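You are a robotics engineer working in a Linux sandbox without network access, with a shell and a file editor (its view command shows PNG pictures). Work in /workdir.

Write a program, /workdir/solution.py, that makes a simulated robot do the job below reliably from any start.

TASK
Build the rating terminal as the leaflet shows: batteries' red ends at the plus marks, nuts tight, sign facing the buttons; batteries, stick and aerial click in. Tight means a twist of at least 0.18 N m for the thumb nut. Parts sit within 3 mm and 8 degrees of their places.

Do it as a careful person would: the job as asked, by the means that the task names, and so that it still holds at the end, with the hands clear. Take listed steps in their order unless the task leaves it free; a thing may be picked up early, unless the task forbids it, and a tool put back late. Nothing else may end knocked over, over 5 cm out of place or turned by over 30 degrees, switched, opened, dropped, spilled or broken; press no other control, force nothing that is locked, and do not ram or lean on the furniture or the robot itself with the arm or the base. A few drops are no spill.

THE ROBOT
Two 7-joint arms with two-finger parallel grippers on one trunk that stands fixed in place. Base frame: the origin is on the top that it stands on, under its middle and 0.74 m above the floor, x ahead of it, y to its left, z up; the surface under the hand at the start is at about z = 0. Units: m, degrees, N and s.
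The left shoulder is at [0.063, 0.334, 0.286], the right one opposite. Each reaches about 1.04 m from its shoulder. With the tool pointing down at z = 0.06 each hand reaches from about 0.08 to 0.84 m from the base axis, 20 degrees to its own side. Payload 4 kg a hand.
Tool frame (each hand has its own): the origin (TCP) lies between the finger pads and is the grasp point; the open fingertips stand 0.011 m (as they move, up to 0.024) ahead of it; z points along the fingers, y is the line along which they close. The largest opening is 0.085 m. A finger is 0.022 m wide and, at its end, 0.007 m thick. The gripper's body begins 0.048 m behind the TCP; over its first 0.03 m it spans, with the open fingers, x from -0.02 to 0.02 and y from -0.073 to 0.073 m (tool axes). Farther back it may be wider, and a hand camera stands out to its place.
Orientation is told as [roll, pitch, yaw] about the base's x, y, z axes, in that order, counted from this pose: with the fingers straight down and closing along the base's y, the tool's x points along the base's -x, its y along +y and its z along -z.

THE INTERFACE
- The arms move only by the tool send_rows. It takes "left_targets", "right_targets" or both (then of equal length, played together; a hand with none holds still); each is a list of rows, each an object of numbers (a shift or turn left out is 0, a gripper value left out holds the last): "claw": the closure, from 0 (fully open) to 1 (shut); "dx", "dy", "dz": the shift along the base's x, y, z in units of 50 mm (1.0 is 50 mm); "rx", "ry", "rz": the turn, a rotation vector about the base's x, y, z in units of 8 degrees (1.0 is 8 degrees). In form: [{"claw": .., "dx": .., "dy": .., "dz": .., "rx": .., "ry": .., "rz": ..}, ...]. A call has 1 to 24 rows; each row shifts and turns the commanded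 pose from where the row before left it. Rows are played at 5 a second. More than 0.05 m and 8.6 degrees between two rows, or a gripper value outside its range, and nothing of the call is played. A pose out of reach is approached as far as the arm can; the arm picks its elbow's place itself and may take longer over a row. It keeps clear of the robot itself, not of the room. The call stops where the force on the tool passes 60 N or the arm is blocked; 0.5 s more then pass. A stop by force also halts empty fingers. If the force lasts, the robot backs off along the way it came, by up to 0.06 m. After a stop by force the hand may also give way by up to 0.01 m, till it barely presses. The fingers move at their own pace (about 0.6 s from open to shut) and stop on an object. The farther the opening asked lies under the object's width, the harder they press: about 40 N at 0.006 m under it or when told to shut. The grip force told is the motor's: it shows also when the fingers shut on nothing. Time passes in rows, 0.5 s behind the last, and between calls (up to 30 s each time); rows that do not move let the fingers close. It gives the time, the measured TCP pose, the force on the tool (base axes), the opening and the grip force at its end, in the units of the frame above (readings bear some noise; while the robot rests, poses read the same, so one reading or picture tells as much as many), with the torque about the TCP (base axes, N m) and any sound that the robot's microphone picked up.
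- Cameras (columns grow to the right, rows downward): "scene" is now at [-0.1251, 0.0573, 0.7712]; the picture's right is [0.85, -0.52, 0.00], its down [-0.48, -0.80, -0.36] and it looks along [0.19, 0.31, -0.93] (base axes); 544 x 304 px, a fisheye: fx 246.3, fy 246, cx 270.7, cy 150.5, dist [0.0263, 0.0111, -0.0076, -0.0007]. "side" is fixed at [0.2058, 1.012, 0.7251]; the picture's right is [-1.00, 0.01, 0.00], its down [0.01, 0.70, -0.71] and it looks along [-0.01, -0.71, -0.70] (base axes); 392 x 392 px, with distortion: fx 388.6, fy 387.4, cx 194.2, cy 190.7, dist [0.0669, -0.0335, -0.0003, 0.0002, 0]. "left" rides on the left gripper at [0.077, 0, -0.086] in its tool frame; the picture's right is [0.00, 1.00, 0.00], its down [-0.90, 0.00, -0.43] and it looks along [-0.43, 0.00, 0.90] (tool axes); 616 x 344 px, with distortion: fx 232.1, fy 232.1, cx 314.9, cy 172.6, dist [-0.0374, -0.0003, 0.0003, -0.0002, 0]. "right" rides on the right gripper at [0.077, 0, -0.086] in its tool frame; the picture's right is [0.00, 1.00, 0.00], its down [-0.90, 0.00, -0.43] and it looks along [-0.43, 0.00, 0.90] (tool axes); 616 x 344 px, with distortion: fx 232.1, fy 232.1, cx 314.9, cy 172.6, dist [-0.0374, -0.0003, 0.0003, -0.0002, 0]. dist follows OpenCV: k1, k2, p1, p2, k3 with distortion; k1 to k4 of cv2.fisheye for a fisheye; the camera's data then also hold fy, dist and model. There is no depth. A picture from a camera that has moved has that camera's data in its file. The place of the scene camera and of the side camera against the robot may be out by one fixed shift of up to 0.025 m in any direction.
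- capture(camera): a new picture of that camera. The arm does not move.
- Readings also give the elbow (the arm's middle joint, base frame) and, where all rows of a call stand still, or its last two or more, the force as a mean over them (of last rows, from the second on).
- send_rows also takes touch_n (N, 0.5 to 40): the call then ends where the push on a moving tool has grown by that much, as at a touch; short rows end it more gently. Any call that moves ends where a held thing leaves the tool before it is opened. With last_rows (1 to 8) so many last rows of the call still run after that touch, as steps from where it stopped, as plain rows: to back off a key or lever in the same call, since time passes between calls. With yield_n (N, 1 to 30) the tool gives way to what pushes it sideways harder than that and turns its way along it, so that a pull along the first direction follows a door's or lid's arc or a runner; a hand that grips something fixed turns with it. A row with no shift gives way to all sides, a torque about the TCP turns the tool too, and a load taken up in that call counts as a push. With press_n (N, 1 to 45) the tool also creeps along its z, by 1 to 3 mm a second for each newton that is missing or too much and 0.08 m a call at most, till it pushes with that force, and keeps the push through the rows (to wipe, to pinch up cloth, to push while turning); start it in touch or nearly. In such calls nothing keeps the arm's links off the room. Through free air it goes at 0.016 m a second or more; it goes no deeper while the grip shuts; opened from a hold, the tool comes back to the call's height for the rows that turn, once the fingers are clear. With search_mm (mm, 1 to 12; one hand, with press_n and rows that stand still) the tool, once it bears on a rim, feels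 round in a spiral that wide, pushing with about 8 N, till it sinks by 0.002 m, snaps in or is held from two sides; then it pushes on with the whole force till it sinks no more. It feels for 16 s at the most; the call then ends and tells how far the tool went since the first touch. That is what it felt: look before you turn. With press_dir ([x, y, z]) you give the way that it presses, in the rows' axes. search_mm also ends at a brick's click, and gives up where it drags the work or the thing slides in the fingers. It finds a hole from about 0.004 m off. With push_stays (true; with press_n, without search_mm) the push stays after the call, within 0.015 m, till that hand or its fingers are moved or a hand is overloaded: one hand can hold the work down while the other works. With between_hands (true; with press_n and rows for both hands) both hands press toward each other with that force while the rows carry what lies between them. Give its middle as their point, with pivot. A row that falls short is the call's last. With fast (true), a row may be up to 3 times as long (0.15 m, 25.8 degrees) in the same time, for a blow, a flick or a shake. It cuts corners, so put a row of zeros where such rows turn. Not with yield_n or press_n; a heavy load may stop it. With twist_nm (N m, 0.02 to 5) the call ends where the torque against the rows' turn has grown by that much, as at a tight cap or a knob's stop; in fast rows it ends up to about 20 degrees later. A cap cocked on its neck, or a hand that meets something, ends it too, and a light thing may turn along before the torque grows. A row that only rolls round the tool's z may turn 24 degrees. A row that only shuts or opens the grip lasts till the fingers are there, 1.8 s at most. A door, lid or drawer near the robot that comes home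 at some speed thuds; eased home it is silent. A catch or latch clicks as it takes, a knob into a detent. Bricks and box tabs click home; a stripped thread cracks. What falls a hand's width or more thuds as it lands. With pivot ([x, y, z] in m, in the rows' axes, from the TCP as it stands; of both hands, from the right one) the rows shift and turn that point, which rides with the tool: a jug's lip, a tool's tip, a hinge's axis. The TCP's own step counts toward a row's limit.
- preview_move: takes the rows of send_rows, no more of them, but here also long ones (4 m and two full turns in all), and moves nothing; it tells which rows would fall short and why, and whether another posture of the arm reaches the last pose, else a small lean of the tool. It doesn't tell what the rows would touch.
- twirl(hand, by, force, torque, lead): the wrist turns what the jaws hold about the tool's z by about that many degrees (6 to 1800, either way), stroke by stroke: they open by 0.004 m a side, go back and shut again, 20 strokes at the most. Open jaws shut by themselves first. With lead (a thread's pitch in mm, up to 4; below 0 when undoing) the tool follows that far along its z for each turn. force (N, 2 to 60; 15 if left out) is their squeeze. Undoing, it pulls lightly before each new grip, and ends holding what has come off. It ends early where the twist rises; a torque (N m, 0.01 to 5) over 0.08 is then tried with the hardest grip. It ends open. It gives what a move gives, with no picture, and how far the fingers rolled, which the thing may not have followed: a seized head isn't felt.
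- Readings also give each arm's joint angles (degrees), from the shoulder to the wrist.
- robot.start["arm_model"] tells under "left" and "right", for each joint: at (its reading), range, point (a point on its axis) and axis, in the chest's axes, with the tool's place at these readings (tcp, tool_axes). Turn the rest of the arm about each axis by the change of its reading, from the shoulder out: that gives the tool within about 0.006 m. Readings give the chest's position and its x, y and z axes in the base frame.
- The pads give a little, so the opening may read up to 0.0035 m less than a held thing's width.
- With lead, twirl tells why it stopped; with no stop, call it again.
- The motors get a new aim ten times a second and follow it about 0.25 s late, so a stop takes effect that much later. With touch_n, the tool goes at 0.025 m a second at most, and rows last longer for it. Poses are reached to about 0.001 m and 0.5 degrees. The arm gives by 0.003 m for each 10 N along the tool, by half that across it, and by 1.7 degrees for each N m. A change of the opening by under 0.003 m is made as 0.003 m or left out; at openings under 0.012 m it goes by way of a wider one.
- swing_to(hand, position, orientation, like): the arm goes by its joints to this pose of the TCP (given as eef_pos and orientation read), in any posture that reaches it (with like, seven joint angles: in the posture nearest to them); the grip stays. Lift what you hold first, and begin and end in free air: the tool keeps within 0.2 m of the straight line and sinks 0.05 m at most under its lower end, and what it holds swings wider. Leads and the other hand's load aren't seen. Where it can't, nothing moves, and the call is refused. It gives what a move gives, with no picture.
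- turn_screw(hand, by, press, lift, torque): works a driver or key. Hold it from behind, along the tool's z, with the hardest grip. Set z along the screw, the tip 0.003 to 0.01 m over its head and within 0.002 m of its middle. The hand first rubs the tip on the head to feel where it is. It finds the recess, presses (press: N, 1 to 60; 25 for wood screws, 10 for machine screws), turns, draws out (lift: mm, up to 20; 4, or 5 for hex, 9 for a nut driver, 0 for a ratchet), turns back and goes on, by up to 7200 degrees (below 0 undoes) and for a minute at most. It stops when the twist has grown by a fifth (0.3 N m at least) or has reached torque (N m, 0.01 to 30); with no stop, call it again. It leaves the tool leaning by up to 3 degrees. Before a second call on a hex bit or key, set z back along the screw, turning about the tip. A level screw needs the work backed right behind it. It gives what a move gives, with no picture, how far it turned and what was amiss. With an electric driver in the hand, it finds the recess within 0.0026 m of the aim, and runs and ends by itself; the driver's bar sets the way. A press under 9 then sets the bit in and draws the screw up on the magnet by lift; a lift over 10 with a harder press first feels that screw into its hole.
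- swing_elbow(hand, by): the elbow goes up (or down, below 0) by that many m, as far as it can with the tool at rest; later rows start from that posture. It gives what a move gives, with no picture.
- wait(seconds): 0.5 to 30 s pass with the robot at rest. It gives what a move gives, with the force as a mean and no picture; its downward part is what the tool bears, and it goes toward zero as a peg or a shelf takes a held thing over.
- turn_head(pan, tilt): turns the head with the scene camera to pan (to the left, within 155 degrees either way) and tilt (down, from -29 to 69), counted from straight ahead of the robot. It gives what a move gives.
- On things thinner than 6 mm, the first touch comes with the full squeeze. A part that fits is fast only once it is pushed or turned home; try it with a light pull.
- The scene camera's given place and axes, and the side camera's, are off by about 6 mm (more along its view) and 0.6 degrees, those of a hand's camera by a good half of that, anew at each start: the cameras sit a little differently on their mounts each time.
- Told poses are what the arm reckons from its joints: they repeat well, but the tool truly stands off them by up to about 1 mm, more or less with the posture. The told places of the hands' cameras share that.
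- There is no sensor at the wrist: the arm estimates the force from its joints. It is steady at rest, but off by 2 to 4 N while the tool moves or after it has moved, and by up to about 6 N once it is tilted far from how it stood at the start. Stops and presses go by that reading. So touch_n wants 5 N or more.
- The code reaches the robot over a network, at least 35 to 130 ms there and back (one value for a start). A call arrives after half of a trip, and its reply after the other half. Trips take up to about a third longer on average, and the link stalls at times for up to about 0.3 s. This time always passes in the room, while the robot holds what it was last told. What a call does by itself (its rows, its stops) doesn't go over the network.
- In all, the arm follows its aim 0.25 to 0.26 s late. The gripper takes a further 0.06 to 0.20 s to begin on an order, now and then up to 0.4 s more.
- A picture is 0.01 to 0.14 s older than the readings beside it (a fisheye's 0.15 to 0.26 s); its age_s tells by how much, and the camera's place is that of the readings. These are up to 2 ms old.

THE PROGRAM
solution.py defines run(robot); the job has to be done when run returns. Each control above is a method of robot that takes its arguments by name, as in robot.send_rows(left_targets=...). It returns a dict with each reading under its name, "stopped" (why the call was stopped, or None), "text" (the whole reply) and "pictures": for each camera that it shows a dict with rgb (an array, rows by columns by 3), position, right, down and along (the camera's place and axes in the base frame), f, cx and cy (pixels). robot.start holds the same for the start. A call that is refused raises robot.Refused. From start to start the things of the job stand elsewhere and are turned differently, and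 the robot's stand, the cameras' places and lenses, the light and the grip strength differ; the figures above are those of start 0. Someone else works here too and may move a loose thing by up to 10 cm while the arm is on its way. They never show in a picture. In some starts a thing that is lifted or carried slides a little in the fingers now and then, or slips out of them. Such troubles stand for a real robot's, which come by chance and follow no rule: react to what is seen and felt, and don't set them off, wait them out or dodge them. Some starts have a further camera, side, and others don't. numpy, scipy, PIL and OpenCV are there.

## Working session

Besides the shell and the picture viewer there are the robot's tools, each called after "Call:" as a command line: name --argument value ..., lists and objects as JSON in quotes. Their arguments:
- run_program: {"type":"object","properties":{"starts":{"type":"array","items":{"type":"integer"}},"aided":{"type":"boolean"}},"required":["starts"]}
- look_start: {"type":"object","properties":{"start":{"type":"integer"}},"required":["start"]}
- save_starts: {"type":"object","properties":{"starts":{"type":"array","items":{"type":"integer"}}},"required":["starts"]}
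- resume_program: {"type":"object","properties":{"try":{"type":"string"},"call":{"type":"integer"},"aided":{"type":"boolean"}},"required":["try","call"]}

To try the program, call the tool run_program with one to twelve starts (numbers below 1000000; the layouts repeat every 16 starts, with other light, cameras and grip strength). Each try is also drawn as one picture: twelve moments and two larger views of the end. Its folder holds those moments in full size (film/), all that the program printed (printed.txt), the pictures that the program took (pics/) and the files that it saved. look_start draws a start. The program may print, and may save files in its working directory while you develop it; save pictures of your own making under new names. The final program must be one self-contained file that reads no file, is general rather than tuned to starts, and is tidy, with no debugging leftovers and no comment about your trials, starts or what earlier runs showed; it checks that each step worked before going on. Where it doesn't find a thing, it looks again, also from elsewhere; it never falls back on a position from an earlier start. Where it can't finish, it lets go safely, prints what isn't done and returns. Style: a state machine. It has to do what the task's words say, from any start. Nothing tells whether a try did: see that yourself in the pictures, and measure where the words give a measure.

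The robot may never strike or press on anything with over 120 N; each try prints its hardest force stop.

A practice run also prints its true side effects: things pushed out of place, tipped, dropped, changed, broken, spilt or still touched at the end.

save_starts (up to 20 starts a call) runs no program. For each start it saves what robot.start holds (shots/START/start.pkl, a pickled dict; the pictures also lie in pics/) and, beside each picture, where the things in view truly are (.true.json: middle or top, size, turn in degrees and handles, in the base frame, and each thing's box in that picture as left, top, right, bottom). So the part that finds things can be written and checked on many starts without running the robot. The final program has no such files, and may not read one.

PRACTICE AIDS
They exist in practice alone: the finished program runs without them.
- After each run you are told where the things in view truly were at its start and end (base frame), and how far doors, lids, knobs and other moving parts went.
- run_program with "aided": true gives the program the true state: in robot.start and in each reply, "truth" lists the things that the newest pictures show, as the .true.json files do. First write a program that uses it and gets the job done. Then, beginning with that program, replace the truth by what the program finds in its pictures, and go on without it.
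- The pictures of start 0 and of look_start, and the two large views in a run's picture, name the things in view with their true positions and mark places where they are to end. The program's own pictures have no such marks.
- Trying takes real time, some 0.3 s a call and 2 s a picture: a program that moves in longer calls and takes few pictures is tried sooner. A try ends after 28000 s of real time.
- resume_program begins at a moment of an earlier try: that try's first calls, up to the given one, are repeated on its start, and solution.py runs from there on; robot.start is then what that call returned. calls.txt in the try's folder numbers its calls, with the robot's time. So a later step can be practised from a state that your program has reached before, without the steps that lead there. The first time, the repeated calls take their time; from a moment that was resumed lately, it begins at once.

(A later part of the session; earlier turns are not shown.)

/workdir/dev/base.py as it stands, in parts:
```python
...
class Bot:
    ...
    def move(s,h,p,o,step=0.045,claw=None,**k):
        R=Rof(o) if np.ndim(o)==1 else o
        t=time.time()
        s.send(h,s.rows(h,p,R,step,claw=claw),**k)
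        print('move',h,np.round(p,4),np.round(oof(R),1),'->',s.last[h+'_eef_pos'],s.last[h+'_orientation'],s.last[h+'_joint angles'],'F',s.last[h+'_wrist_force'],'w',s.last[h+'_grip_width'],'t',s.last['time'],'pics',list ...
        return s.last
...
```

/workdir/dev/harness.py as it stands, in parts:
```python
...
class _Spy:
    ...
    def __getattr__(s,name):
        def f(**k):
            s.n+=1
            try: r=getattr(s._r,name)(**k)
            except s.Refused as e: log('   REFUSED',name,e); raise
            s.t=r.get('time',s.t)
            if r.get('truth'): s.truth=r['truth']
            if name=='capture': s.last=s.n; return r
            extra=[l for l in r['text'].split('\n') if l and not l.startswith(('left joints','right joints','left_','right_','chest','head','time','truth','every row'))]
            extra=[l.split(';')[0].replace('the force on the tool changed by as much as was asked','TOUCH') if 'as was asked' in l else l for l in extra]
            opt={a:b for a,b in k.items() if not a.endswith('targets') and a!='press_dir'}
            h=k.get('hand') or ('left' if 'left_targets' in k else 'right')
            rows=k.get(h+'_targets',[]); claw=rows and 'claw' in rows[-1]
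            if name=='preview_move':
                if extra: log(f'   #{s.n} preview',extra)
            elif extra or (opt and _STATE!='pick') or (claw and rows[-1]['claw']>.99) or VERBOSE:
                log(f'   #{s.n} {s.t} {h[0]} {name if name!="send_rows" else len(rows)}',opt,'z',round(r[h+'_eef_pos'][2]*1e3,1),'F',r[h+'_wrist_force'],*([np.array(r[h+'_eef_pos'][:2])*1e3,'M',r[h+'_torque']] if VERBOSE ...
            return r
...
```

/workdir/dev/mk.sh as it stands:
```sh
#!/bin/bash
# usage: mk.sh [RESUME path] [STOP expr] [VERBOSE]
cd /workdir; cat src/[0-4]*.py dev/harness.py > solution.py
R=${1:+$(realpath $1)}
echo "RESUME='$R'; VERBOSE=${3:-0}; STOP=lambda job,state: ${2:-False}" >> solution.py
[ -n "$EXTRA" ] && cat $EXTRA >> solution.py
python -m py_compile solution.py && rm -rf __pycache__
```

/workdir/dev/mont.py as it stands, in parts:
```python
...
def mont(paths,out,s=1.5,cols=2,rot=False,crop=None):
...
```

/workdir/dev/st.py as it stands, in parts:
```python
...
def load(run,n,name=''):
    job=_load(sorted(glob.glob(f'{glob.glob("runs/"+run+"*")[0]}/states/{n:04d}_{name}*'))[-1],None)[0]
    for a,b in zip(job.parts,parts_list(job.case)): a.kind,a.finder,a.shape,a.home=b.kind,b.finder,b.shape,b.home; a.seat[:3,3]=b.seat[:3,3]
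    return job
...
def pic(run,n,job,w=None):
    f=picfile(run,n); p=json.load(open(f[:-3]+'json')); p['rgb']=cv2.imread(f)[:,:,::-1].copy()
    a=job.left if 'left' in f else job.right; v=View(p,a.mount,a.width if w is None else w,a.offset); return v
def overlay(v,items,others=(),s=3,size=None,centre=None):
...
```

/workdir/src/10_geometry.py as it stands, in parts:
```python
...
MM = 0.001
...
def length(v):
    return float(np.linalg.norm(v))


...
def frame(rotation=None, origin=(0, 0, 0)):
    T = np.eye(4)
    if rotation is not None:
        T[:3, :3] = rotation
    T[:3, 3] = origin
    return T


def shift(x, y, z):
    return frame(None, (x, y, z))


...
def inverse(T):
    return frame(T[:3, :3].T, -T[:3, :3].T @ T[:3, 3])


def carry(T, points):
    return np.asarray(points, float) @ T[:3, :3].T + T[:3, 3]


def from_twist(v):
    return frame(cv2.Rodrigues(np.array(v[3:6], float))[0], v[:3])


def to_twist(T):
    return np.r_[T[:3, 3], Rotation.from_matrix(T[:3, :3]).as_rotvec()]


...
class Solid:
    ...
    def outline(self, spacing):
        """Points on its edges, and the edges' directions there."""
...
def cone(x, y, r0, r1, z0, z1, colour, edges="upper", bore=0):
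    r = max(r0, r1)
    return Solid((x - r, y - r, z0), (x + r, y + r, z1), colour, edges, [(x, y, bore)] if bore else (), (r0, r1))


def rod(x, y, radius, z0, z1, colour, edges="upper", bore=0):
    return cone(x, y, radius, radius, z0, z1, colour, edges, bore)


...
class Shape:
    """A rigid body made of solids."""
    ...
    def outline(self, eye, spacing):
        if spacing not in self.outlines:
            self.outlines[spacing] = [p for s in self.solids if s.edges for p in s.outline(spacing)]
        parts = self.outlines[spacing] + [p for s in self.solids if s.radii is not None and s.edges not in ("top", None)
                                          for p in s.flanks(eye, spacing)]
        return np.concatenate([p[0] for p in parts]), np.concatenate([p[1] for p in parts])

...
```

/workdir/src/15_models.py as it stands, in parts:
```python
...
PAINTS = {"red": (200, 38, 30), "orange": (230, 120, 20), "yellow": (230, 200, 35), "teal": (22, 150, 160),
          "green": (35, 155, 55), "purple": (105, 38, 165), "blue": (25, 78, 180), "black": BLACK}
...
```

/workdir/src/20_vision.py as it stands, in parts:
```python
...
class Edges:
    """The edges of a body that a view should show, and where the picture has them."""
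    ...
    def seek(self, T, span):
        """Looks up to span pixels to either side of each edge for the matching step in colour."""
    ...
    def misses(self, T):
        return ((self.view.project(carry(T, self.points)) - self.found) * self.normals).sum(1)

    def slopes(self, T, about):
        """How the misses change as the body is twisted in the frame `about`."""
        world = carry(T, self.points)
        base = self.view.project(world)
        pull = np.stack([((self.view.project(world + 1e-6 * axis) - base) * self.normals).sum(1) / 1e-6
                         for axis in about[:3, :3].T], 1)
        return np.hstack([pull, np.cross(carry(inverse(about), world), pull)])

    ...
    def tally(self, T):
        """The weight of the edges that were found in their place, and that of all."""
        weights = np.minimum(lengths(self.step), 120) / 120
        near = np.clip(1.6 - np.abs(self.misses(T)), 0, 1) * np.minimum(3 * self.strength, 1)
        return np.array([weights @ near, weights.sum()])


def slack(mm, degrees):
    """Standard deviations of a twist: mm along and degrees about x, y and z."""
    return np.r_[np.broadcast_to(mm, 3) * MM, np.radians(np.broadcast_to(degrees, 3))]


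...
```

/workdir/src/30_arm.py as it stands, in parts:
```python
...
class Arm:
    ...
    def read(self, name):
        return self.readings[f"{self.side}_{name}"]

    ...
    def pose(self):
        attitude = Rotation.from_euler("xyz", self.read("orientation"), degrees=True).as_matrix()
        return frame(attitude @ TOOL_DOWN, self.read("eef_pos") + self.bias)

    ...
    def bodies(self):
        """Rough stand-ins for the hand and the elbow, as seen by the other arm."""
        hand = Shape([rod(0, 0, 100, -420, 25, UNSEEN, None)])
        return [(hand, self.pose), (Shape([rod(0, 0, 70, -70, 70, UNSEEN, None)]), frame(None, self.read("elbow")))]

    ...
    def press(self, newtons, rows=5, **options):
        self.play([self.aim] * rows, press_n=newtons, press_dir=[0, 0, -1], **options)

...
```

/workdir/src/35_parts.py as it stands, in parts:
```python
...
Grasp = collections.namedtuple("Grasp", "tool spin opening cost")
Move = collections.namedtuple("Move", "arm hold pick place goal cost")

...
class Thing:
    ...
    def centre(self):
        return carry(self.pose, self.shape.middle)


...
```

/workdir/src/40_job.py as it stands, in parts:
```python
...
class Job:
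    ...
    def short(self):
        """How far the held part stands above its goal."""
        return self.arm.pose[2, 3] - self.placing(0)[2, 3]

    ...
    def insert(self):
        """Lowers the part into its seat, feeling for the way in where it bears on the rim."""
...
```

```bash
            for bearing, opening in ((-120, 0.085), (-40, 0.03), (40, 0.06), (120, 0.015)):
                arm.grip(opening)
                views += self.view_from(self.case.pose[:3, 3], 0.14, bearing)
            if len(views) < 2:
                raise Setback("the case could not be viewed")
            arm.mount, pose = calibrate(views, CASE, self.case.pose, self.furniture)
            if arm is self.left:
                self.set_case(pose)
            arm.offset = arm.offset + self.case.pose[:3, 3] - pose[:3, 3]
            for view in self.views + views:
                if view.side == arm.side:
                    view.mount, view.offset = arm.mount, arm.offset
        self.read_marks(views)
        return self.find_parts

    def read_marks(self, views):
        """Turns each battery's seat so that its red end lies at the bay's plus mark."""
        spots = np.array([(x, y, 0) for x in range(-3, 4) for y in range(-3, 4)]) * MM
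        for battery in self.parts[:len(BAYS)]:
            redness = 0
            for side, view in itertools.product(SIDES, views):
                pixels = view.project(carry(self.case.pose, spots + (battery.seat[0, 3] + side * MARK_X * MM, MARK_Y * MM, FLOOR * MM)))
                colours = view.sample(pixels[None])[0]
                redness += side * np.clip(colours[:, 0] - colours[:, 1], 0, None) @ view.inside(pixels, 1)
            battery.seat = frame(turn(EY, np.copysign(90, redness))[:3, :3], battery.seat[:3, 3])

    def find_parts(self):
        for thing in self.things:
            if isinstance(thing.finder, Flat) and thing.pose is not None and thing is not self.case:
                thing.pose = thing.finder.refine(Evidence(self.views, self.bodies(thing)), thing.pose)[0]
                if thing.kind is not None:
                    self.rails.append((RAILS_AROUND, shift(*thing.centre[:2], 0)))
        for thing in sorted(self.parts, key=lambda thing: (thing.home is None, "button" not in thing.name)):
            if thing.pose is None:
                thing.pose = self.search(thing, self.table)
        return self.choose

    # ---- the states: one part after the other

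    def choose(self):
        self.part = next((thing for thing in self.parts if not thing.fitted), None)
        self.misfits = 0
        if self.part is None:
            return self.finish
        return self.seek if self.part.pose is None else self.approach

    def seek(self):
        """Looks for a part that is missing: around where it was, and failing that all over the table."""
        thing = self.part
        spot, thing.last_seen = thing.last_seen, None
        if spot is None:
            self.look_everywhere(0.05)
        else:
            self.look_over(spot * (1, 1, 0), 0.22)
        thing.pose = self.search(thing, self.table) if self.views else None
        if thing.pose is None:
            raise Setback(f"the {thing.name} was not found")
        return self.approach

    def approach(self):
        """Looks at the part from beside and from above its grasp, until the grasp holds good."""
        thing, self.move = self.part, self.plan()
        for _ in range(3):
            grasp, centre = self.move.pick, thing.centre
            self.use(self.move.arm)
            self.arm.grip(max(grasp.opening, 0.04))
            asides = [backed(grasp.tool, 0.1) @ shift(x, side * y, 0) for x, y in ((0, 0.08), (-0.03, 0.05)) for side in SIDES]
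            self.views = [self.look()] if self.go_to_any(asides) else []
            self.go(backed(grasp.tool, HOVER))
            self.views.append(self.look())
            for other in self.parts:
                if other is thing or (thing.tries and not other.fitted and other.pose is not None and length(other.centre - centre) < 0.1):
                    self.relocate(other)
            if thing.pose is None:
                return self.seek
            self.move = self.plan()
            if length(thing.centre - centre) < 0.02 and self.move.arm is self.arm:
                break
        return self.pick

    def pick(self):
        thing, grasp = self.part, self.move.pick
        self.use(self.move.arm)
        arm = self.arm
        arm.grip(grasp.opening)
        self.go(backed(grasp.tool, HOVER), [grasp.tool])
        arm.line(backed(grasp.tool, 0.035))
        if arm.feel(grasp.tool, 5 * MM, 9) and apart(arm.pose, grasp.tool)[0] > 2 * MM:
            raise Setback(f"the fingers met something on the way to the {thing.name}")
        arm.grip(0)
        self.held = inverse(self.move.hold.tool)
        self.see_held(self.look(), slack((2.5, 0.4, 0.5), (1, 3, 2)))
        arm.line(moved(arm.aim, 0.02 * EZ), 7 * MM)
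        arm.line(moved(arm.aim, 0.03 * EZ))
        return self.bring

    def bring(self):
        """Carries the part to just above its seat, or above a resting place."""
        view = self.look()
        self.see_held(view, ASKEW)
        self.part.pose = view.tool @ self.held
        self.move = self.plan()
        self.goal = self.move.goal
        self.go(self.placing(self.part.kind.depth + 0.025), [self.placing(0)])
        return self.align if np.allclose(self.goal, self.seat(self.part)) else self.set_down

    def set_down(self):
        self.see_held(self.look(), ASKEW)
        self.arm.line(self.placing(0.018))
        self.arm.feel(self.placing(-8 * MM), 2 * MM, 6)
        self.let_go(self.move.place.opening)
        return self.choose

    def align(self):
        """Lines the part up with its seat, both seen in the same picture."""
        thing = self.part
        for height in (9 * MM, 3 * MM, 3 * MM):
            view = self.look()
            self.see_held(view, ASKEW)
            if self.misfits >= 3:
                raise Setback(f"the {thing.name} sits badly in the hand")
            others = self.bodies(thing, thing.guide) + [(thing.shape, view.tool @ self.held)]
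            self.goal = self.see_case(view, thing.guide, others) @ thing.seat
            pose = self.placing(thing.kind.depth + height)
            aside = length((pose - self.arm.aim)[:2, 3])
            if aside > 4 * MM:
                self.arm.line(moved(pose, max(0, self.arm.aim[2, 3] - pose[2, 3]) * EZ))
            self.arm.line(pose, 8 * MM)
            if height < 5 * MM and aside < MM:
                break
        return self.insert

    def insert(self):
        """Lowers the part into its seat, feeling for the way in where it bears on the rim."""
        arm, kind = self.arm, self.part.kind
        arm.heard = ""
        arm.feel(self.placing(-4 * MM), 1.5 * MM, 6)
        if kind.screws:
            return self.tighten
        if self.short() > 0.6 * kind.depth and kind is not BATTERY_KIND:
            arm.press(10, 3, search_mm=4)
        for newtons in (25, 36, 45) if kind.clicks else [12] * (self.short() > 1.5 * MM):
            arm.press(newtons)
            if "snap" in arm.heard or "click" in arm.heard:
                break
        arm.ease()
        if not arm.heard and self.short() > 2.5 * MM:
            self.misfits += 1
            raise Setback(f"the {self.part.name} did not go in")
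        return self.release

    def tighten(self):
        arm = self.arm
        for _ in range(4):
            reply = self.robot.twirl(hand=arm.side, by=1440, force=25, torque=0.3, lead=1.0)
            arm.take(reply)
            if "turned" not in reply["text"]:
                break
        arm.aim = arm.pose
        return self.release

    def let_go(self, opening):
        self.part.pose, self.held = self.arm.pose @ self.held, None
        self.arm.grip(opening)
        self.arm.line(backed(self.arm.aim, HOVER), 0.02)

    def release(self):
        """Lets go, and looks whether the part sits in its place."""
        thing = self.part
        self.let_go(self.move.place.opening)
        self.views = [self.look()]
        seat = self.see_case(self.views[0], thing.guide, self.bodies(thing.guide)) @ thing.seat
        thing.pose, quality = refit(self.views, thing.shape, seat, self.bodies(thing), SETTLED)
        if quality < 0.4 or np.max(lengths(carry(thing.pose, thing.shape.corners) - carry(seat, thing.shape.corners))) > 6 * MM:
            raise Setback(f"the {thing.name} is not in its place")
        thing.fitted, thing.pose = True, self.seat(thing)
        return self.choose

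    # ---- the states: setbacks and the end

    def recover(self):
        """Gets the hand clear after a setback, and takes the work up again."""
        arm, thing = self.arm, self.part
        arm.ease()
        if self.held is not None:
            arm.take(self.robot.wait(seconds=1))
            if not self.holding():
                thing.pose, thing.last_seen, self.held = None, arm.pose[:3, 3], None
                arm.grip(arm.width + 8 * MM)
        if arm.pose[2, 3] < 0.16:
            arm.play(between(arm.aim, backed(arm.aim, 0.04), 0.01))
        if thing is None:
            return self.survey
        if self.case.last_seen is not None:
            return self.find_case
        return self.choose if self.held is None else self.bring

    def find_case(self):
        """Looks for the case around where it was, by its face plate once that is on."""
        self.look_over(self.case.last_seen, 0.22)
        guide = next((thing for thing in self.parts if thing.fitted and thing.kind is PLATE_KIND), self.case)
        loose = [(thing.shape, thing.pose) for thing in self.things
                 if thing.pose is not None and not thing.fitted and thing not in (self.case, self.part)]
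        pose = guide.finder.find(Evidence(self.views, self.furniture + loose), self.table) if self.views else None
        if pose is None:
            raise Setback("the case was not found")
        self.set_case(pose)
        self.case.last_seen = None
        return self.choose if self.held is None else self.bring

    def finish(self):
        """Puts down what is still held, takes the hands clear and tells what is not done."""
        with contextlib.suppress(Setback, self.robot.Refused):
            if self.held is not None:
                self.arm.feel(moved(self.arm.aim, -self.arm.aim[2, 3] * EZ), 5 * MM, 6)
                self.let_go(self.arm.width + 8 * MM)
            for arm in (self.arm, self.other(self.arm)):
                self.park(arm)
        undone = [thing.name for thing in self.parts if not thing.fitted]
        print(f"Not done: {', '.join(undone)} ({self.failed})." if undone else "The terminal is built.")

    def step(self, state):
        try:
            return state()
        except (Setback, self.robot.Refused) as setback:
            self.failed, thing = setback, self.part or self.case
            thing.tries += 1
            return self.recover if thing.tries <= PATIENCE else self.finish


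def run(robot):
    job = Job(robot)
    state = job.rise
    while state is not None:
        state = job.step(state)
E
python - <<'E'
import sys; sys.path.insert(0,'dev'); from ed import sub
sub('00','import copy\n','import contextlib\nimport copy\n')
sub('30','''def pointing(''','''class NoWay(Setback):
    """An arm cannot get to where it should go; it has not moved."""


def pointing(''')
sub('30','raise Setback(f"the {self.side} arm has no way there")','raise NoWay(f"the {self.side} arm has no way there")')
sub('30','''    def travel(self, goal, bodies, load=None, onward=()):''','''    def travel(self, goal, bodies, load=np.zeros((0, 4)), onward=()):''')
sub('30','''        balls = hand_balls(round(self.width, 3))
        balls = balls if load is None else np.concatenate([balls, load])
''','''        balls = np.concatenate([hand_balls(round(self.width, 3)), load])
''')
sub('15','TRUNK = ','RAILS_AROUND = Shape([rod(0, 0, 160, 0, 14, UNSEEN, None)])\nTRUNK = ')
s=open('dev/harness.py').read()
s=s.replace("        state=job.step(state) if hasattr(job,'step') else state()\n","        f0=job.failed; state=job.step(state)\n        if job.failed is not f0: log('  !! SETBACK',job.failed)\n")
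s=s.replace("""        fresh=parts_list(job.case)
""","""        fresh=parts_list(job.case)
        for k,v in Job(spy).__dict__.items(): job.__dict__.setdefault(k,v)
        for t in job.things: t.__dict__.setdefault('last_seen',None)
        if job.arm is None: job.arm=job.right
""")
s=s.replace("if _STATE=='bring': m=job.move; log('     move',m.arm.side,f'cost {m.cost:.1f} tilt {angle(m.pick.tool[:3,2],-EZ):.0f},{angle(m.place.tool[:3,2],-EZ):.0f} open {m.pick.opening*1e3:.0f},{m.place.opening*1e3:.0f}',np.array(m.arm.postures([m.place.tool])).ravel())",
 "if _STATE=='pick': m=job.move; log('     move',m.arm.side,'seat' if np.allclose(m.goal,job.seat(job.part)) else f'STAGE {m.goal[:3,3]*1e3}',f'cost {m.cost:.1f} tilt {angle(m.pick.tool[:3,2],-EZ):.0f},{angle(m.place.tool[:3,2],-EZ):.0f} open {m.pick.opening*1e3:.0f},{m.place.opening*1e3:.0f}',np.array(m.arm.postures([m.place.tool])).ravel())")
s=s.replace("if _STATE in('insert','release','tighten') and job.held is not None: log(f'     short {job.short()*1e3:.1f}')\n","")
s=s.replace("        log(f'[{spy.n} t={spy.t}] {_STATE}',job.part.name if job.part else '',_truth(job,job.part) if _STATE in('pick','choose','approach') else '')",
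"        if _STATE not in('choose','bring','align'): log(f'[{spy.n} t={spy.t}] {_STATE}',job.part.name if job.part and _STATE in('approach','seek') else '',_truth(job,job.part) if _STATE in('pick',) else '',f'short {job.short()*1e3:.1f}' if _STATE in('insert','release','tighten') and job.held is not None else '')")
s=s.replace("                f0=job.failed","        f0=job.failed")
s=s.replace("""{"held" if about is not None else "guide"}""","""{"held" if about is not None else "seat" if leeway is SETTLED else "guide"}""")
open('dev/harness.py','w').write(s)
E
sed -n '/^def run/,$p' dev/harness.py; dev/mk.sh; time python dev/mock.py 0; grep -c . /tmp/mock/log.txt; grep "SETB" /tmp/mock/log.txt | head
```

```text
def run(robot):
    global _SPY,_STATE
    _SPY=spy=_Spy(robot)
    if RESUME and robot.start['time']>0:
        job,name,spy.n=_load(RESUME,spy); state=getattr(job,name); job.left.readings.update({k:v for k,v in robot.start.items() if k!='pictures'})
        fresh=parts_list(job.case)
        for k,v in Job(spy).__dict__.items(): job.__dict__.setdefault(k,v)
        for t in job.things: t.__dict__.setdefault('last_seen',None)
        if job.arm is None: job.arm=job.right
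        for a,b in zip(job.parts,fresh):
            a.kind,a.finder,a.shape,a.home=b.kind,b.finder,b.shape,b.home; a.seat[:3,3]=b.seat[:3,3]
    else:
        job=Job(spy); state=job.rise
    while state is not None:
        _STATE=state.__name__; _save(job,state); t0=time.process_time()
        if STOP(job,state): break
        if _STATE not in('choose','bring','align'): log(f'[{spy.n} t={spy.t}] {_STATE}',job.part.name if job.part and _STATE in('approach','seek') else '',_truth(job,job.part) if _STATE in('pick',) else '',f'short {job.short()*1e3:.1f}' if _STATE in('insert','release','tighten') and job.held is not None else '')
        if _STATE=='pick': m=job.move; log('     move',m.arm.side,'seat' if np.allclose(m.goal,job.seat(job.part)) else f'STAGE {m.goal[:3,3]*1e3}',f'cost {m.cost:.1f} tilt {angle(m.pick.tool[:3,2],-EZ):.0f},{angle(m.place.tool[:3,2],-EZ):.0f} open {m.pick.opening*1e3:.0f},{m.place.opening*1e3:.0f}',np.array(m.arm.postures([m.place.tool])).ravel())
        f0=job.failed; state=job.step(state)
        if job.failed is not f0: log('  !! SETBACK',job.failed)
        if _STATE=='find_parts':
            for t in job.things: log('    ',t.name,_truth(job,t))
        if _STATE=='calibrate':
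            for a in job.arms: d=to_twist(inverse(NOMINAL_MOUNT)@a.mount); log('    ',a.side,d[:3]*1e3,np.degrees(d[3:]),a.offset*1e3)
        if time.process_time()-t0>4: log(f'     cpu {time.process_time()-t0:.0f}')
    print('fitted',sum(t.fitted for t in job.parts),'time',spy.t)
86Traceback (most recent call last):
  File "/workdir/dev/mock.py", line 58, in <module>
    runpy.run_path('/workdir/solution.py')['run'](m)
    ~~~~~~~~~~~~~~~~~~~~~~~~~~~~~~~~~~~~~~~~~~~~~^^^
  File "/workdir/solution.py", line 1867, in run
    f0=job.failed; state=job.step(state)
                         ~~~~~~~~^^^^^^^
  File "/workdir/solution.py", line 1768, in step
    return state()
  File "/workdir/solution.py", line 1686, in insert
    for newtons in (25, 36, 45) if kind.clicks else [12] * (self.short() > 1.5 * MM):
                                                    ~~~~~^~~~~~~~~~~~~~~~~~~~~~~~~~~
TypeError: can't multiply sequence by non-int of type 'numpy.bool'

real	0m41.007s
user	0m54.447s
sys	0m0.699s
```

```bash
cd /workdir; python - <<'E'
import sys; sys.path.insert(0,'dev'); from ed import sub
sub('40','''        for newtons in (25, 36, 45) if kind.clicks else [12] * (self.short() > 1.5 * MM):
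            arm.press(newtons)
            if "snap" in arm.heard or "click" in arm.heard:
                break
''','''        if not kind.clicks and self.short() > 1.5 * MM:
            arm.press(12)
        for newtons in (25, 36, 45):
            if kind.clicks and not arm.heard:
                arm.press(newtons)
''')
sub('35','''Move = collections''','''Move = collections''')
E
sed -i "s/if name=='preview_move':/if name=='preview_move':/" dev/harness.py
dev/mk.sh; time python dev/mock.py 0 2>&1 | tail -5; grep "SETB" /tmp/mock/log.txt | head;  dev/mk.sh runs/016_start0/states/0186_choose.pkl "state.__name__=='tighten'"
```

```text
The terminal is built.
fitted 15 time 266.9999999999934
real	1m17.772s
user	1m57.887s
sys	0m0.975s
```

Call:
resume_program --try "016_start0" --call 186 --aided true

```text
start 0: the program ran to its end; ended at 980 s after 455 calls; force stops 0; side effects: none; picture: runs/018_start0/film.png
truly, at the start (base frame, m): terminal case middle [0.303, 0.271, 0.022], turned -71.0 degrees; switch board middle [0.373, 0.579, 0.02], turned -92.0 degrees; face plate middle [0.183, 0.601, 0.024], turned -153.0 degrees; one-star button middle [0.114, -0.076, 0.015], turned -27.0 degrees; two-star button middle [0.145, 0.188, 0.015], turned 175.0 degrees; three-star button middle [0.215, -0.125, 0.02], turned -90.0 degrees; four-star button middle [0.087, 0.032, 0.015], turned 72.0 degrees; five-star button middle [0.215, -0.025, 0.02], turned -90.0 degrees; counter sign middle [0.38, -0.025, 0.05], turned -90.0 degrees; battery middle [0.138, 0.246, 0.007], turned -24.0 degrees; battery middle [0.397, 0.06, 0.019], turned 98.0 degrees; battery middle [0.194, -0.188, 0.007], turned -90.0 degrees; thumb nut middle [0.281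, 0.02, 0.019], turned -9.0 degrees; thumb nut middle [0.296, -0.053, 0.019], turned -127.0 degrees; memory stick middle [0.37, 0.065, 0.025], turned -90.0 degrees; aerial middle [0.37, -0.115, 0.052], turned -90.0 degrees
truly, at the end (base frame, m): terminal case middle [0.302, 0.26, 0.022], turned -72.0 degrees; switch board middle [0.269, 0.25, 0.018], turned -72.0 degrees; face plate middle [0.298, 0.268, 0.056], turned -72.0 degrees; one-star button middle [0.242, 0.329, 0.032], turned 75.0 degrees; two-star button middle [0.256, 0.289, 0.032], turned -167.0 degrees; three-star button middle [0.269, 0.249, 0.032], turned -38.0 degrees; four-star button middle [0.282, 0.21, 0.032], turned 169.0 degrees; five-star button middle [0.276, 0.175, 0.029], turned -146.0 degrees; counter sign middle [0.38, -0.025, 0.05], turned -90.0 degrees; battery middle [0.315, 0.335, 0.019], turned -72.0 degrees; battery middle [0.357, 0.207, 0.02], turned -72.0 degrees; battery middle [0.336, 0.271, 0.019], turned -73.0 degrees; thumb nut middle [0.281, 0.02, 0.019], turned -9.0 degrees; thumb nut middle [0.296, -0.053, 0.019], turned -127.0 degrees; memory stick middle [0.37, 0.065, 0.025], turned -90.0 degrees; aerial middle [0.37, -0.115, 0.052], turned -90.0 degrees
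Not done: face plate, thumb nut, thumb nut, memory stick, aerial, sign (the face plate did not go in).
fitted 9 time 979.5
```

```bash
cd /workdir; cut -c1-200 runs/018_start0/log.txt | sed 's/the \(left\|right\) tool went since the first touch//; s/stopped in row [0-9]* (\(left\|right\) hand)//' | head -125
```

```text
[186 t=226.1] approach red button  
[213 t=260.4] pick  [113.07 -77.1   14.08] tip1 | one-star button [0.9 1.1 0.9] t0 
     move left seat cost 1.0 tilt 16,15 open 40,40 [ 0.27 28.27  0.49]
   #222 276.5 l 1 {} z 37.3 F [-0.6, -0.3, 2.5] w 0.0276 39.9
     fit#223 held q=0.72 d [-3.   0.2  2.4] [ 0.6 -1.2 -1.1]
     fit#226 held q=0.80 d [ 3.5  0.  -3.9] [ 0.3  2.4 -0.3]
     fit#229 held q=0.68 d [ 1.8 -0.3  0.4] [ 0.   3.  -0.7]
     fit#229 guide q=0.62 d [1.  0.2 0.2] [ 0.1 -0.1 -0. ]
     fit#231 held q=0.69 d [ 0.8  0.2 -0.9] [-0.3  0.6  1.1]
     fit#231 guide q=0.62 d [ 0.1  0.1 -0.8] [ 0.2 -0.2 -0. ]
     fit#233 held q=0.70 d [-0. -0.  0.] [ 0.1 -0.  -0.1]
     fit#233 guide q=0.62 d [ 0.1 -0.4 -0.7] [ 0.1 -0.1 -0. ]
     cpu 5
[234 t=293.1] insert   short 10.3
   #235 294.3 l 10 {'touch_n': 6} z 61.9 F [-1.3, -0.5, 1.1] w 0.0271 39.9 : TOUCH
   #236 300.5 l 3 {'press_n': 10, 'search_mm': 4} z 55.5 F [-0.5, -0.6, 2.6] w 0.0271 39.7 : [0.0031, 0.002, -0.0064] : it sank and 
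   #237 302.2 l 5 {'press_n': 12} z 55.4 F [-0.7, -0.9, 11.2] w 0.0271 39.6
[238 t=303.1] release   short 2.3
     fit#241 guide q=0.74 d [-0.1  0.9 -0.8] [ 0.1 -0.2  0. ]
     fit#241 seat q=0.79 d [2.4 1.  3.3] [ 0.6 -1.3 -0. ]
[241 t=305.4] approach orange button  
[250 t=314.8] pick  [143.77 187.08  14.53] tip1 | two-star button [1.2 0.9 0.5] t0 
     move right seat cost 0.0 tilt 1,0 open 40,40 [ 0.67 67.15  6.74]
   #256 321.4 r 1 {} z 36.6 F [-0.1, 1.4, 2.6] w 0.0276 40.0
     fit#257 held q=0.63 d [-1.7 -0.   1.9] [ 0.3 -2.  -0.2]
     fit#260 held q=0.70 d [ 1.4 -0.  -1.3] [0.2 3.  0. ]
     fit#263 held q=0.68 d [ 0.7  0.1 -0.8] [-0.1  1.   0. ]
     fit#263 guide q=0.80 d [-2.1  0.2  0.2] [-0.   0.1 -0.1]
     fit#265 held q=0.68 d [ 0.2 -0.  -0.2] [ 0.1 -0.2 -0. ]
     fit#265 guide q=0.75 d [-0.2 -0.3  0.2] [ 0.   0.1 -0.1]
[266 t=328.7] insert   short 9.4
   #267 331.5 r 10 {'touch_n': 6} z 53.7 F [-0.1, -0.1, 0.8] w 0.0276 39.9 : TOUCH
[267 t=331.5] release   short 0.4
     fit#270 guide q=0.78 d [-0.6 -0.4  0.5] [0.  0.1 0.1]
     fit#270 seat q=0.74 d [0.2 0.8 2. ] [ 1.3 -0.5 -0. ]
[270 t=333.8] approach yellow button  
[277 t=339.6] pick  [ 213.91 -124.95   20.48] tip1 | three-star button [ 1.1 -0.  -0.5] t0 
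     move right seat cost 1.0 tilt 14,15 open 40,40 [ 0.68 80.38 45.16]
   #283 346.6 r 1 {} z 44.2 F [0.2, -0.8, 2.3] w 0.0276 40.1
     fit#284 held q=0.85 d [ 0.6 -0.  -0.2] [ 0.4  1.2 -0.5]
     fit#287 held q=0.65 d [-0.3 -0.   0.4] [-0.1  0.3  0.1]
     fit#290 held q=0.64 d [ 0.6 -0.  -1. ] [ 0.3 -0.2 -0.4]
     fit#290 guide q=0.76 d [ 0.4 -0.4 -0.3] [-0.3 -0.1 -0.1]
     fit#292 held q=0.63 d [ 0.3  0.  -0.3] [-0.1  0.6  0.2]
     fit#292 guide q=0.75 d [-0.1 -0.1 -0.5] [ 0.1  0.1 -0. ]
[293 t=356.9] insert   short 9.4
   #294 358.7 r 10 {'touch_n': 6} z 62.4 F [0.8, 0.2, -1.2] w 0.0276 40.0 : TOUCH
   #295 364.1 r 3 {'press_n': 10, 'search_mm': 4} z 55.7 F [0.8, 0.2, 0.3] w 0.0276 39.5 : [-0.0029, 0.0029, -0.0066] : it sank an
   #296 365.7 r 5 {'press_n': 12} z 55.6 F [-0.7, -4.5, 12.3] w 0.0276 39.3
[298 t=367.4] release   short 1.8
     fit#301 guide q=0.76 d [-0.6  0.8 -0.4] [ 0.1  0.  -0. ]
     fit#301 seat q=0.74 d [-0.7  1.2  1.5] [1.5 1.4 0. ]
[301 t=370.1] approach teal button  
[308 t=377.0] pick  [85.95 31.1  14.74] tip1 | four-star button [1.  0.9 0.3] t0 
     move right seat cost 0.9 tilt 1,0 open 40,40 [ 0.6  55.45 11.  ]
   #314 383.4 r 1 {} z 35.7 F [0.8, 0.1, -0.8] w 0.0276 40.0
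     fit#315 held q=0.77 d [-2.6  0.   1.3] [ 0.4 -2.6  0.1]
     fit#318 held q=0.65 d [ 1.7 -0.1 -1.3] [0.4 3.6 0. ]
     fit#321 held q=0.67 d [ 0.8 -0.  -1. ] [-0.1  0.7  0. ]
     fit#321 guide q=0.86 d [ 0.4  0.2 -0.4] [0.  0.3 0.1]
     fit#323 held q=0.67 d [ 0.3 -0.3 -0.4] [ 0.6  0.1 -0.1]
     fit#323 guide q=0.90 d [ 0.3 -0.1 -0.4] [0.  0.3 0. ]
[324 t=391.5] insert   short 10.1
   #325 393.4 r 10 {'touch_n': 6} z 58.9 F [-0.6, -1.2, -0.3] w 0.0276 40.2 : TOUCH
   #326 396.5 r 3 {'press_n': 10, 'search_mm': 4} z 52.5 F [0.5, -1.1, 0.2] w 0.0276 40.0 : [0.0001, 0.0007, -0.0065] : it sank an
[326 t=396.5] release   short 0.7
     fit#329 guide q=0.81 d [ 0.4 -0.3 -0.1] [0.1 0.2 0.1]
     fit#329 seat q=0.80 d [0.3 1.  1.6] [ 0.9 -0.3 -0. ]
[329 t=398.8] approach green button  
[336 t=403.7] pick  [213.29 -24.9   19.68] tip6 | five-star button [ 1.7 -0.1  0.3] t0 
     move right seat cost 0.2 tilt 6,0 open 40,40 [ 0.57 50.96 14.04]
   #342 412.9 r 1 {} z 41.0 F [1.1, 0.3, 0.3] w 0.0276 39.7
     fit#343 held q=0.83 d [-1.5 -0.  -0.5] [-1.1 -0.4  0. ]
     fit#346 held q=0.68 d [ 0.5  0.1 -0.5] [-0.7  0.4 -0. ]
     fit#349 held q=0.72 d [ 1.7  0.  -2. ] [-0.1 -8.9  0.1]
     fit#349 guide q=0.88 d [-0.  -0.2 -0.3] [-0.   0.3  0.1]
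     fit#352 held q=0.70 d [ 0.3 -0.1 -0.7] [ 0.2 -1.9  0.2]
     fit#352 guide q=0.90 d [0.4 0.1 0.6] [ 0.1  0.1 -0.1]
[353 t=423.0] insert   short 10.4
   #354 424.4 r 10 {'touch_n': 6} z 58.9 F [0.0, 1.1, 0.6] w 0.0276 40.2 : TOUCH
   #355 441.6 r 3 {'press_n': 10, 'search_mm': 4} z 54.5 F [-3.7, -2.1, 10.5] w 0.0276 40.4 : [-0.0012, -0.004, -0.0045]
   #356 443.3 r 5 {'press_n': 12} z 54.5 F [-5.2, -3.2, 12.1] w 0.0276 39.5
  !! SETBACK the green button did not go in
[357 t=444.1] recover   
   #358 445.8 r wait {'seconds': 1} z 54.5 F [-3.8, -0.2, 5.7] w 0.0276 39.7
     fit#360 held q=0.76 d [-0.  -0.2 -0.6] [-0.2 -4.4 -0.2]
     fit#363 held q=0.72 d [-0.6 -0.1  0.5] [ 0.6 -0.4  0.6]
     fit#363 guide q=0.77 d [-1.9  0.4  0.9] [ 0.1  0.1 -0.4]
     fit#365 held q=0.52 d [ 0.2 -0.1 -0.2] [-0.   0.5 -0. ]
     fit#365 guide q=0.83 d [ 0.3 -0.6  0.8] [0.1 0.1 0. ]
[366 t=452.4] insert   short 10.6
   #367 453.8 r 10 {'touch_n': 6} z 59.6 F [0.6, 0.3, -0.8] w 0.0276 40.3 : TOUCH
   #368 471.1 r 3 {'press_n': 10, 'search_mm': 4} z 55.1 F [5.7, 8.8, 6.3] w 0.0276 39.6 : [0.0035, -0.0124, -0.0044]
   #369 472.7 r 5 {'press_n': 12} z 54.7 F [5.0, 8.9, 11.4] w 0.0276 39.9
  !! SETBACK the green button did not go in
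[370 t=473.5] recover   
   #371 475.2 r wait {'seconds': 1} z 54.7 F [5.8, 10.7, 6.2] w 0.0276 39.3
     fit#373 held q=0.60 d [-3.5  0.3  4.3] [ 0.2  9.4 -0.5]
     fit#377 held q=0.58 d [-1.2  0.   3. ] [-0.3  6.3 -0. ]
     fit#377 guide q=0.67 d [-3.8 -1.4  0.2] [-0.   0.1 -0.5]
  !! SETBACK the right arm fell short
[380 t=484.2] recover   
   #383 487.5 r wait {'seconds': 1} z 76.7 F [1.5, -1.3, 4.5] w 0.0271 39.6
     fit#385 held q=0.75 d [-1.2 -0.   1.3] [ 1.2  3.1 -0.2]
     fit#388 held q=0.68 d [ 0.3 -0.  -0.1] [-0.1 -0.8  0.1]
     fit#388 guide q=0.75 d [ 0.8 -1.5 -0. ] [-0.   0.  -0.1]
     fit#390 held q=0.59 d [ 0.5  0.1 -0.8] [ 0.   1.5 -0.1]
     fit#390 guide q=0.76 d [ 0.3 -0.  -0. ] [0. 0. 0.]
[391 t=493.6] insert   short 10.1
   #392 495.7 r 10 {'touch_n': 6} z 62.0 F [0.8, 0.4, 0.0] w 0.0271 40.1 : TOUCH
   #393 512.1 r 3 {'press_n': 10, 'search_mm': 4} z 54.7 F [-0.9, 3.2, 7.7] w 0.0271 39.5 : [-0.0076, -0.01, -0.0071]
[394 t=513.0] release   short -2.4
     fit#398 guide q=0.72 d [ 0.4 -0.4  0.2] [-0.  0.  0.]
     fit#398 seat q=0.40 d [-0.2 -0.8 -1. ] [ 1.7 -0.9  0. ]
[398 t=516.7] approach face plate  
[407 t=527.3] pick  [182.72 600.47  22.56] tip0 | face plate [0.3 0.5 1.4] t0 
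     move left seat cost 0.5 tilt 0,0 open 30,30 [  0.3   19.43 117.87]
   #413 533.9 l 1 {} z 44.3 F [-2.1, 0.8, 1.1] w 0.018 39.8
     fit#414 held q=0.82 d [-0.8 -0.1  0.2] [ 0.  -0.1 -0.2]
     fit#417 held q=0.83 d [-0.  -0.   0.2] [ 0.1 -0.   0. ]
     fit#420 held q=0.80 d [ 0.3  0.  -0.1] [-0.  -0.1 -0.1]
     fit#420 guide q=0.89 d [ 0.9  0.3 -0.2] [ 0.  -0.1  0.2]
     fit#422 held q=0.83 d [-0.1  0.1  0. ] [ 0. -0. -0.]
     fit#422 guide q=0.71 d [-0.2 -0.1  0. ] [-0.   0.  -0.1]
[423 t=545.3] insert   short 20.8
```

```bash
cd /workdir; cut -c1-200 runs/018_start0/log.txt | sed 's/the \(left\|right\) tool went since the first touch//; s/stopped in row [0-9]* (\(left\|right\) hand)//' | sed -n '126,132p'; cat dev/ba.py; grep -o "it sank and.*\|gives up.*\|dragg.*" runs/018_start0/log.txt | sort | uniq -c | head -5; grep "search_mm" runs/018_start0/log.txt | cut -c90-400 | sed -n '4,8p'
```

```text
   #424 547.0 l 17 {'touch_n': 6} z 77.5 F [-2.3, -1.0, 1.9] w 0.018 39.6 : TOUCH
   #425 564.2 l 3 {'press_n': 10, 'search_mm': 4} z 73.4 F [0.3, -0.6, 4.4] w 0.018 39.0 : [0.0019, 0.0, -0.0032]
   #426 565.9 l 5 {'press_n': 12} z 73.4 F [-0.7, -1.6, 8.4] w 0.018 39.3
  !! SETBACK the face plate did not go in
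[427 t=566.7] recover   
   #428 568.4 r wait {'seconds': 1} z 331.8 F [-0.7, -0.3, -0.7] w 0.0403 0.1
     fit#430 held q=0.77 d [ 0.  -0.1 -0.6] [-0.3 -0.1  0.1]
# dev: joint fit of mount, body poses, per-view offsets and shape parameters
from lib0 import *
def bundle(views,build,par,free,T,mount,others=lambda v:[],spans=(8,6,4,3,2,2,1.5,1.5),view_sig=(0.25e-3,0.0006),pose_sig=(1,1,1e-3,2e-3,2e-3,1),fit_mount=True,verbose=True,pstep=1e-3,fit_intr=False,in_hand=False):
    par=dict(par); dv=[np.zeros(6) for v in views]; T0=T.copy(); M0=mount.copy()
    for v in views:
        if not hasattr(v,'tool0'): v.tool0=v.tool.copy()
    nf=len(free); n=12+nf+6*len(views)+1; bias=0.0
    for span in spans:
        shape=build(par); shapes=[build({**par,k:par[k]+pstep}) for k in free]
        H=np.zeros((n,n)); g=np.zeros(n); stats=[]; E=[]
        for i,v in enumerate(views):
            v.mount=mount; v.tool=v.tool0@from_twist(dv[i])
            e=Edges(v,shape,T,others(v)); e.seek(T,span); E.append(e)
            if len(e.points)<5: stats.append((0,0)); continue
            sg=np.sign(e.step.sum(1))*np.minimum(1,np.abs(e.step.sum(1))/200)
            r=e.misses(T)+bias*sg; w=e.weights(r,span)/0.3**2*0.3
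            J=np.zeros((len(r),n)); S=e.slopes(T); J[:,:6]=S; J[:,-1]=sg
            def adj(A):
                R,p=A[:3,:3],A[:3,3]; px=np.array([[0,-p[2],p[1]],[p[2],0,-p[0]],[-p[1],p[0],0]])
                return np.block([[R,px@R],[np.zeros((3,3)),R]])
            J[:,6:12]=-S@adj(inverse(T)@v.camera); J[:,12+nf+6*i:18+nf+6*i]=-S@adj(inverse(T)@v.tool)
            eye=carry(inverse(T),v.eye); sp=list(shape.outlines)[-1] if len(shape.outlines)==1 else 2.0 ** np.round(np.log2(length(eye - shape.middle) * shape.reach ** 0.33 * 0.032))
            P0=shape.outline(eye,sp)[0]
            for k,s2 in enumerate(shapes):
                P=s2.outline(eye,sp)[0]
                if len(P)==len(P0): J[:,12+k]=((P[e.index]-e.points)*S[:,:3]).sum(1)/pstep
            H+=J.T@(J*w[:,None]); g+=J.T@(w*r); stats.append((np.sqrt((w*r*r).sum()/(w.sum()+1e-9)),(np.abs(r)<0.7).mean()))
        sig=np.r_[pose_sig,[5e-3]*3 if fit_mount else [1e-7]*3,[0.01]*3 if fit_mount else [1e-7]*3,[1.0]*nf,np.tile(np.repeat(view_sig,3),len(views)),0.3]
        cur=np.r_[to_twist(inverse(T0)@T),to_twist(inverse(M0)@mount),np.zeros(nf),np.concatenate(dv),bias]
        H+=np.diag(1/sig**2); g+=cur/sig**2
        d=-np.linalg.solve(H,g); C=np.sqrt(np.diag(np.linalg.inv(H)))
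        T=T@from_twist(d[:6]); mount=mount@from_twist(d[6:12]); bias+=d[-1]
        for k,name in enumerate(free): par[name]+=d[12+k]
        dv=[a+d[12+nf+6*i:18+nf+6*i] for i,a in enumerate(dv)]
    for i,v in enumerate(views): v.mount=mount; v.tool=v.tool0@from_twist(dv[i])
    if verbose:
        print('rms/inl',' '.join(f'{a:.2f}/{b:.2f}' for a,b in stats),'bias',round(bias,3))
        print('pose',T[:3,3]*1e3,'rpy',Rotation.from_matrix(T[:3,:3]).as_euler('xyz',degrees=True))
        print('mount',mount[:3,3]*1e3,np.degrees(to_twist(inverse(NOMINAL_MOUNT)@mount)[3:]),'+-',C[6:9]*1e3,np.degrees(C[9:12]))
        print('view dev rms mm',np.sqrt((np.array(dv)[:,:3]**2).mean(0))*1e3,np.degrees(np.sqrt((np.array(dv)[:,3:]**2).mean(0))))
        print(' '.join(f'{k}={par[k]:.2f}({C[12+i]:.2f})' for i,k in enumerate(free)))
    return par,T,mount,E
      3 it sank and bears again, or is held from two sides; the commanded pose is now the measured one
.4 the right tool went since the first touch: [-0.0012, -0.004, -0.0045]
the right tool went since the first touch: [0.0035, -0.0124, -0.0044]
 the right tool went since the first touch: [-0.0076, -0.01, -0.0071]
the left tool went since the first touch: [0.0019, 0.0, -0.0032]
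the left tool went since the first touch: [0.0004, -0.0007, -0.0024]
```

```bash
cd /workdir; cat > dev/dims.py <<'E'
exec(open('/workdir/dev/st.py').read())
def dims(groups,par,free,spans=(5,4,3,2,2,1.5,1.5,1.5),ts=slack(.25,.035),psig=1.0):
    """groups: [build(par)->Shape, views, T, others, leeway]"""
    par=dict(par); p0=dict(par); nf=len(free); T0=[g[2] for g in groups]; Ts=list(T0); n=nf+6*len(groups)
    for span in spans:
        H=np.zeros((n,n)); b=np.zeros(n); st=[]
        for gi,(build,views,_,others,lee) in enumerate(groups):
            sh=build(par); shs=[build({**par,k:par[k]+1e-3}) for k in free]; T=Ts[gi]; about=frame(None,carry(T0[gi],sh.middle)); idx=np.r_[:nf,nf+6*gi:nf+6*gi+6]; tal=0
            for v in views:
                e=Edges(v,sh,T,others+v.hiding); e.seek(T,span)
                if len(e.points)<4: continue
                eye=carry(inverse(T),v.eye); sp=2.0 ** np.round(np.log2(length(eye - sh.middle) * sh.reach ** 0.33 * 0.032)); P0=sh.outline(eye,sp)[0]; S=e.slopes(T,T)[:,:3]; cols=[]
                for s2 in shs:
                    P=s2.outline(eye,sp)[0]; cols.append(((P[e.index]-e.points)*S).sum(1)/1e-3 if len(P)==len(P0) else 0*S[:,0])
                m=e.misses(T); w=1.0*e.strength*np.maximum(1-(m/(.6*span+.3))**2,0)**2
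                J=np.column_stack([e.slopes(T,v.tool)]+cols+[e.slopes(T,about),m]); G=J.T@(J*w[:,None])
                G=(G[6:,6:]-G[6:,:6]@np.linalg.solve(G[:6,:6]+np.diag(ts**-2.),G[:6,6:]))[:-1]
                H[np.ix_(idx,idx)]+=G[:,:-1]; b[idx]+=G[:,-1]; tal=tal+e.tally(T)
            st.append(tal[0]/tal[1]); k=idx[nf:]; H[k,k]+=lee**-2.; b[k]+=to_twist(inverse(about)@T@inverse(T0[gi])@about)/lee**2
        for i,k in enumerate(free): H[i,i]+=psig**-2; b[i]+=(par[k]-p0[k])/psig**2
        d=-np.linalg.solve(H,b); C=np.sqrt(np.diag(np.linalg.inv(H)))
        for i,k in enumerate(free): par[k]+=d[i]
        for gi,g in enumerate(groups):
            about=frame(None,carry(T0[gi],g[0](par).middle)); Ts[gi]=about@from_twist(d[nf+6*gi:nf+6*gi+6])@inverse(about)@Ts[gi]
    print('q',np.round(st,2),' '.join(f'{k}={par[k]:.2f}({C[i]:.2f})' for i,k in enumerate(free)))
    return par,Ts
def states(run,name): return [int(os.path.basename(f)[:4]) for f in sorted(glob.glob(glob.glob('runs/'+run+'*')[0]+f'/states/*_{name}.pkl'))]
def caps(run): return [int(l.split()[0]) for l in open(glob.glob('runs/'+run+'*')[0]+'/calls.txt') if 'capture' in l]
def nextcap(run,n): return min(c for c in caps(run) if c>n)
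E
cat > /tmp/a.py <<'E'
exec(open('/workdir/dev/dims.py').read())
def B(paint): return lambda p: Shape([rod(0,0,3.7,0,7,paint,None),rod(0,0,p['rf'],p['f0'],p['f1'],paint,'all'),rod(0,0,p['rc'],p['f1'],p['c1'],paint,'flanks'),cone(0,0,p['rc'],p['rt'],p['c1'],p['top'],paint)])
G=[]
for n in states('018','pick')[:5]:
    j=load('018',n,'pick'); t=j.part; v=pic('018',nextcap('018',n),j,.0276); z=0 if t.pose[2,3]<.003 else .005
    T=shift(*t.centre[:2],z); G.append([B(PAINTS[t.name.split()[0]]),j.views+[v],T,j.bodies(t),slack((2,2,.4),(.3,.3,.1))]); print(j.views[0].side,j.move.arm.side)
par,Ts=dims(G,dict(rf=17.2,f0=7,f1=10,rc=14,c1=27,rt=12.2,top=30),['rf','f0','f1','rc','rt','top'])
print([np.round(T[:3,3]*1e3,1) for T in Ts])
mont([overlay(g[1][k],[(g[0](par),T)],s=4,size=90) for k in (0,1,2) for g,T in zip(G,Ts)],'/tmp/a.png',.85,5)
E
python /tmp/a.py
```

```text
right left
right right
right right
right right
right right
q [0.91 0.76 0.75 0.9  0.81] rf=17.40(0.04) f0=8.88(0.26) f1=8.91(0.26) rc=12.48(0.13) rt=11.99(0.05) top=29.76(0.23)
[array([112.9, -76.7,  -0.2]), array([144.1, 187. ,   0.1]), array([ 214., -125.,    5.]), array([85.8, 31.3, -0.1]), array([214. , -24.7,   5.3])]
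```

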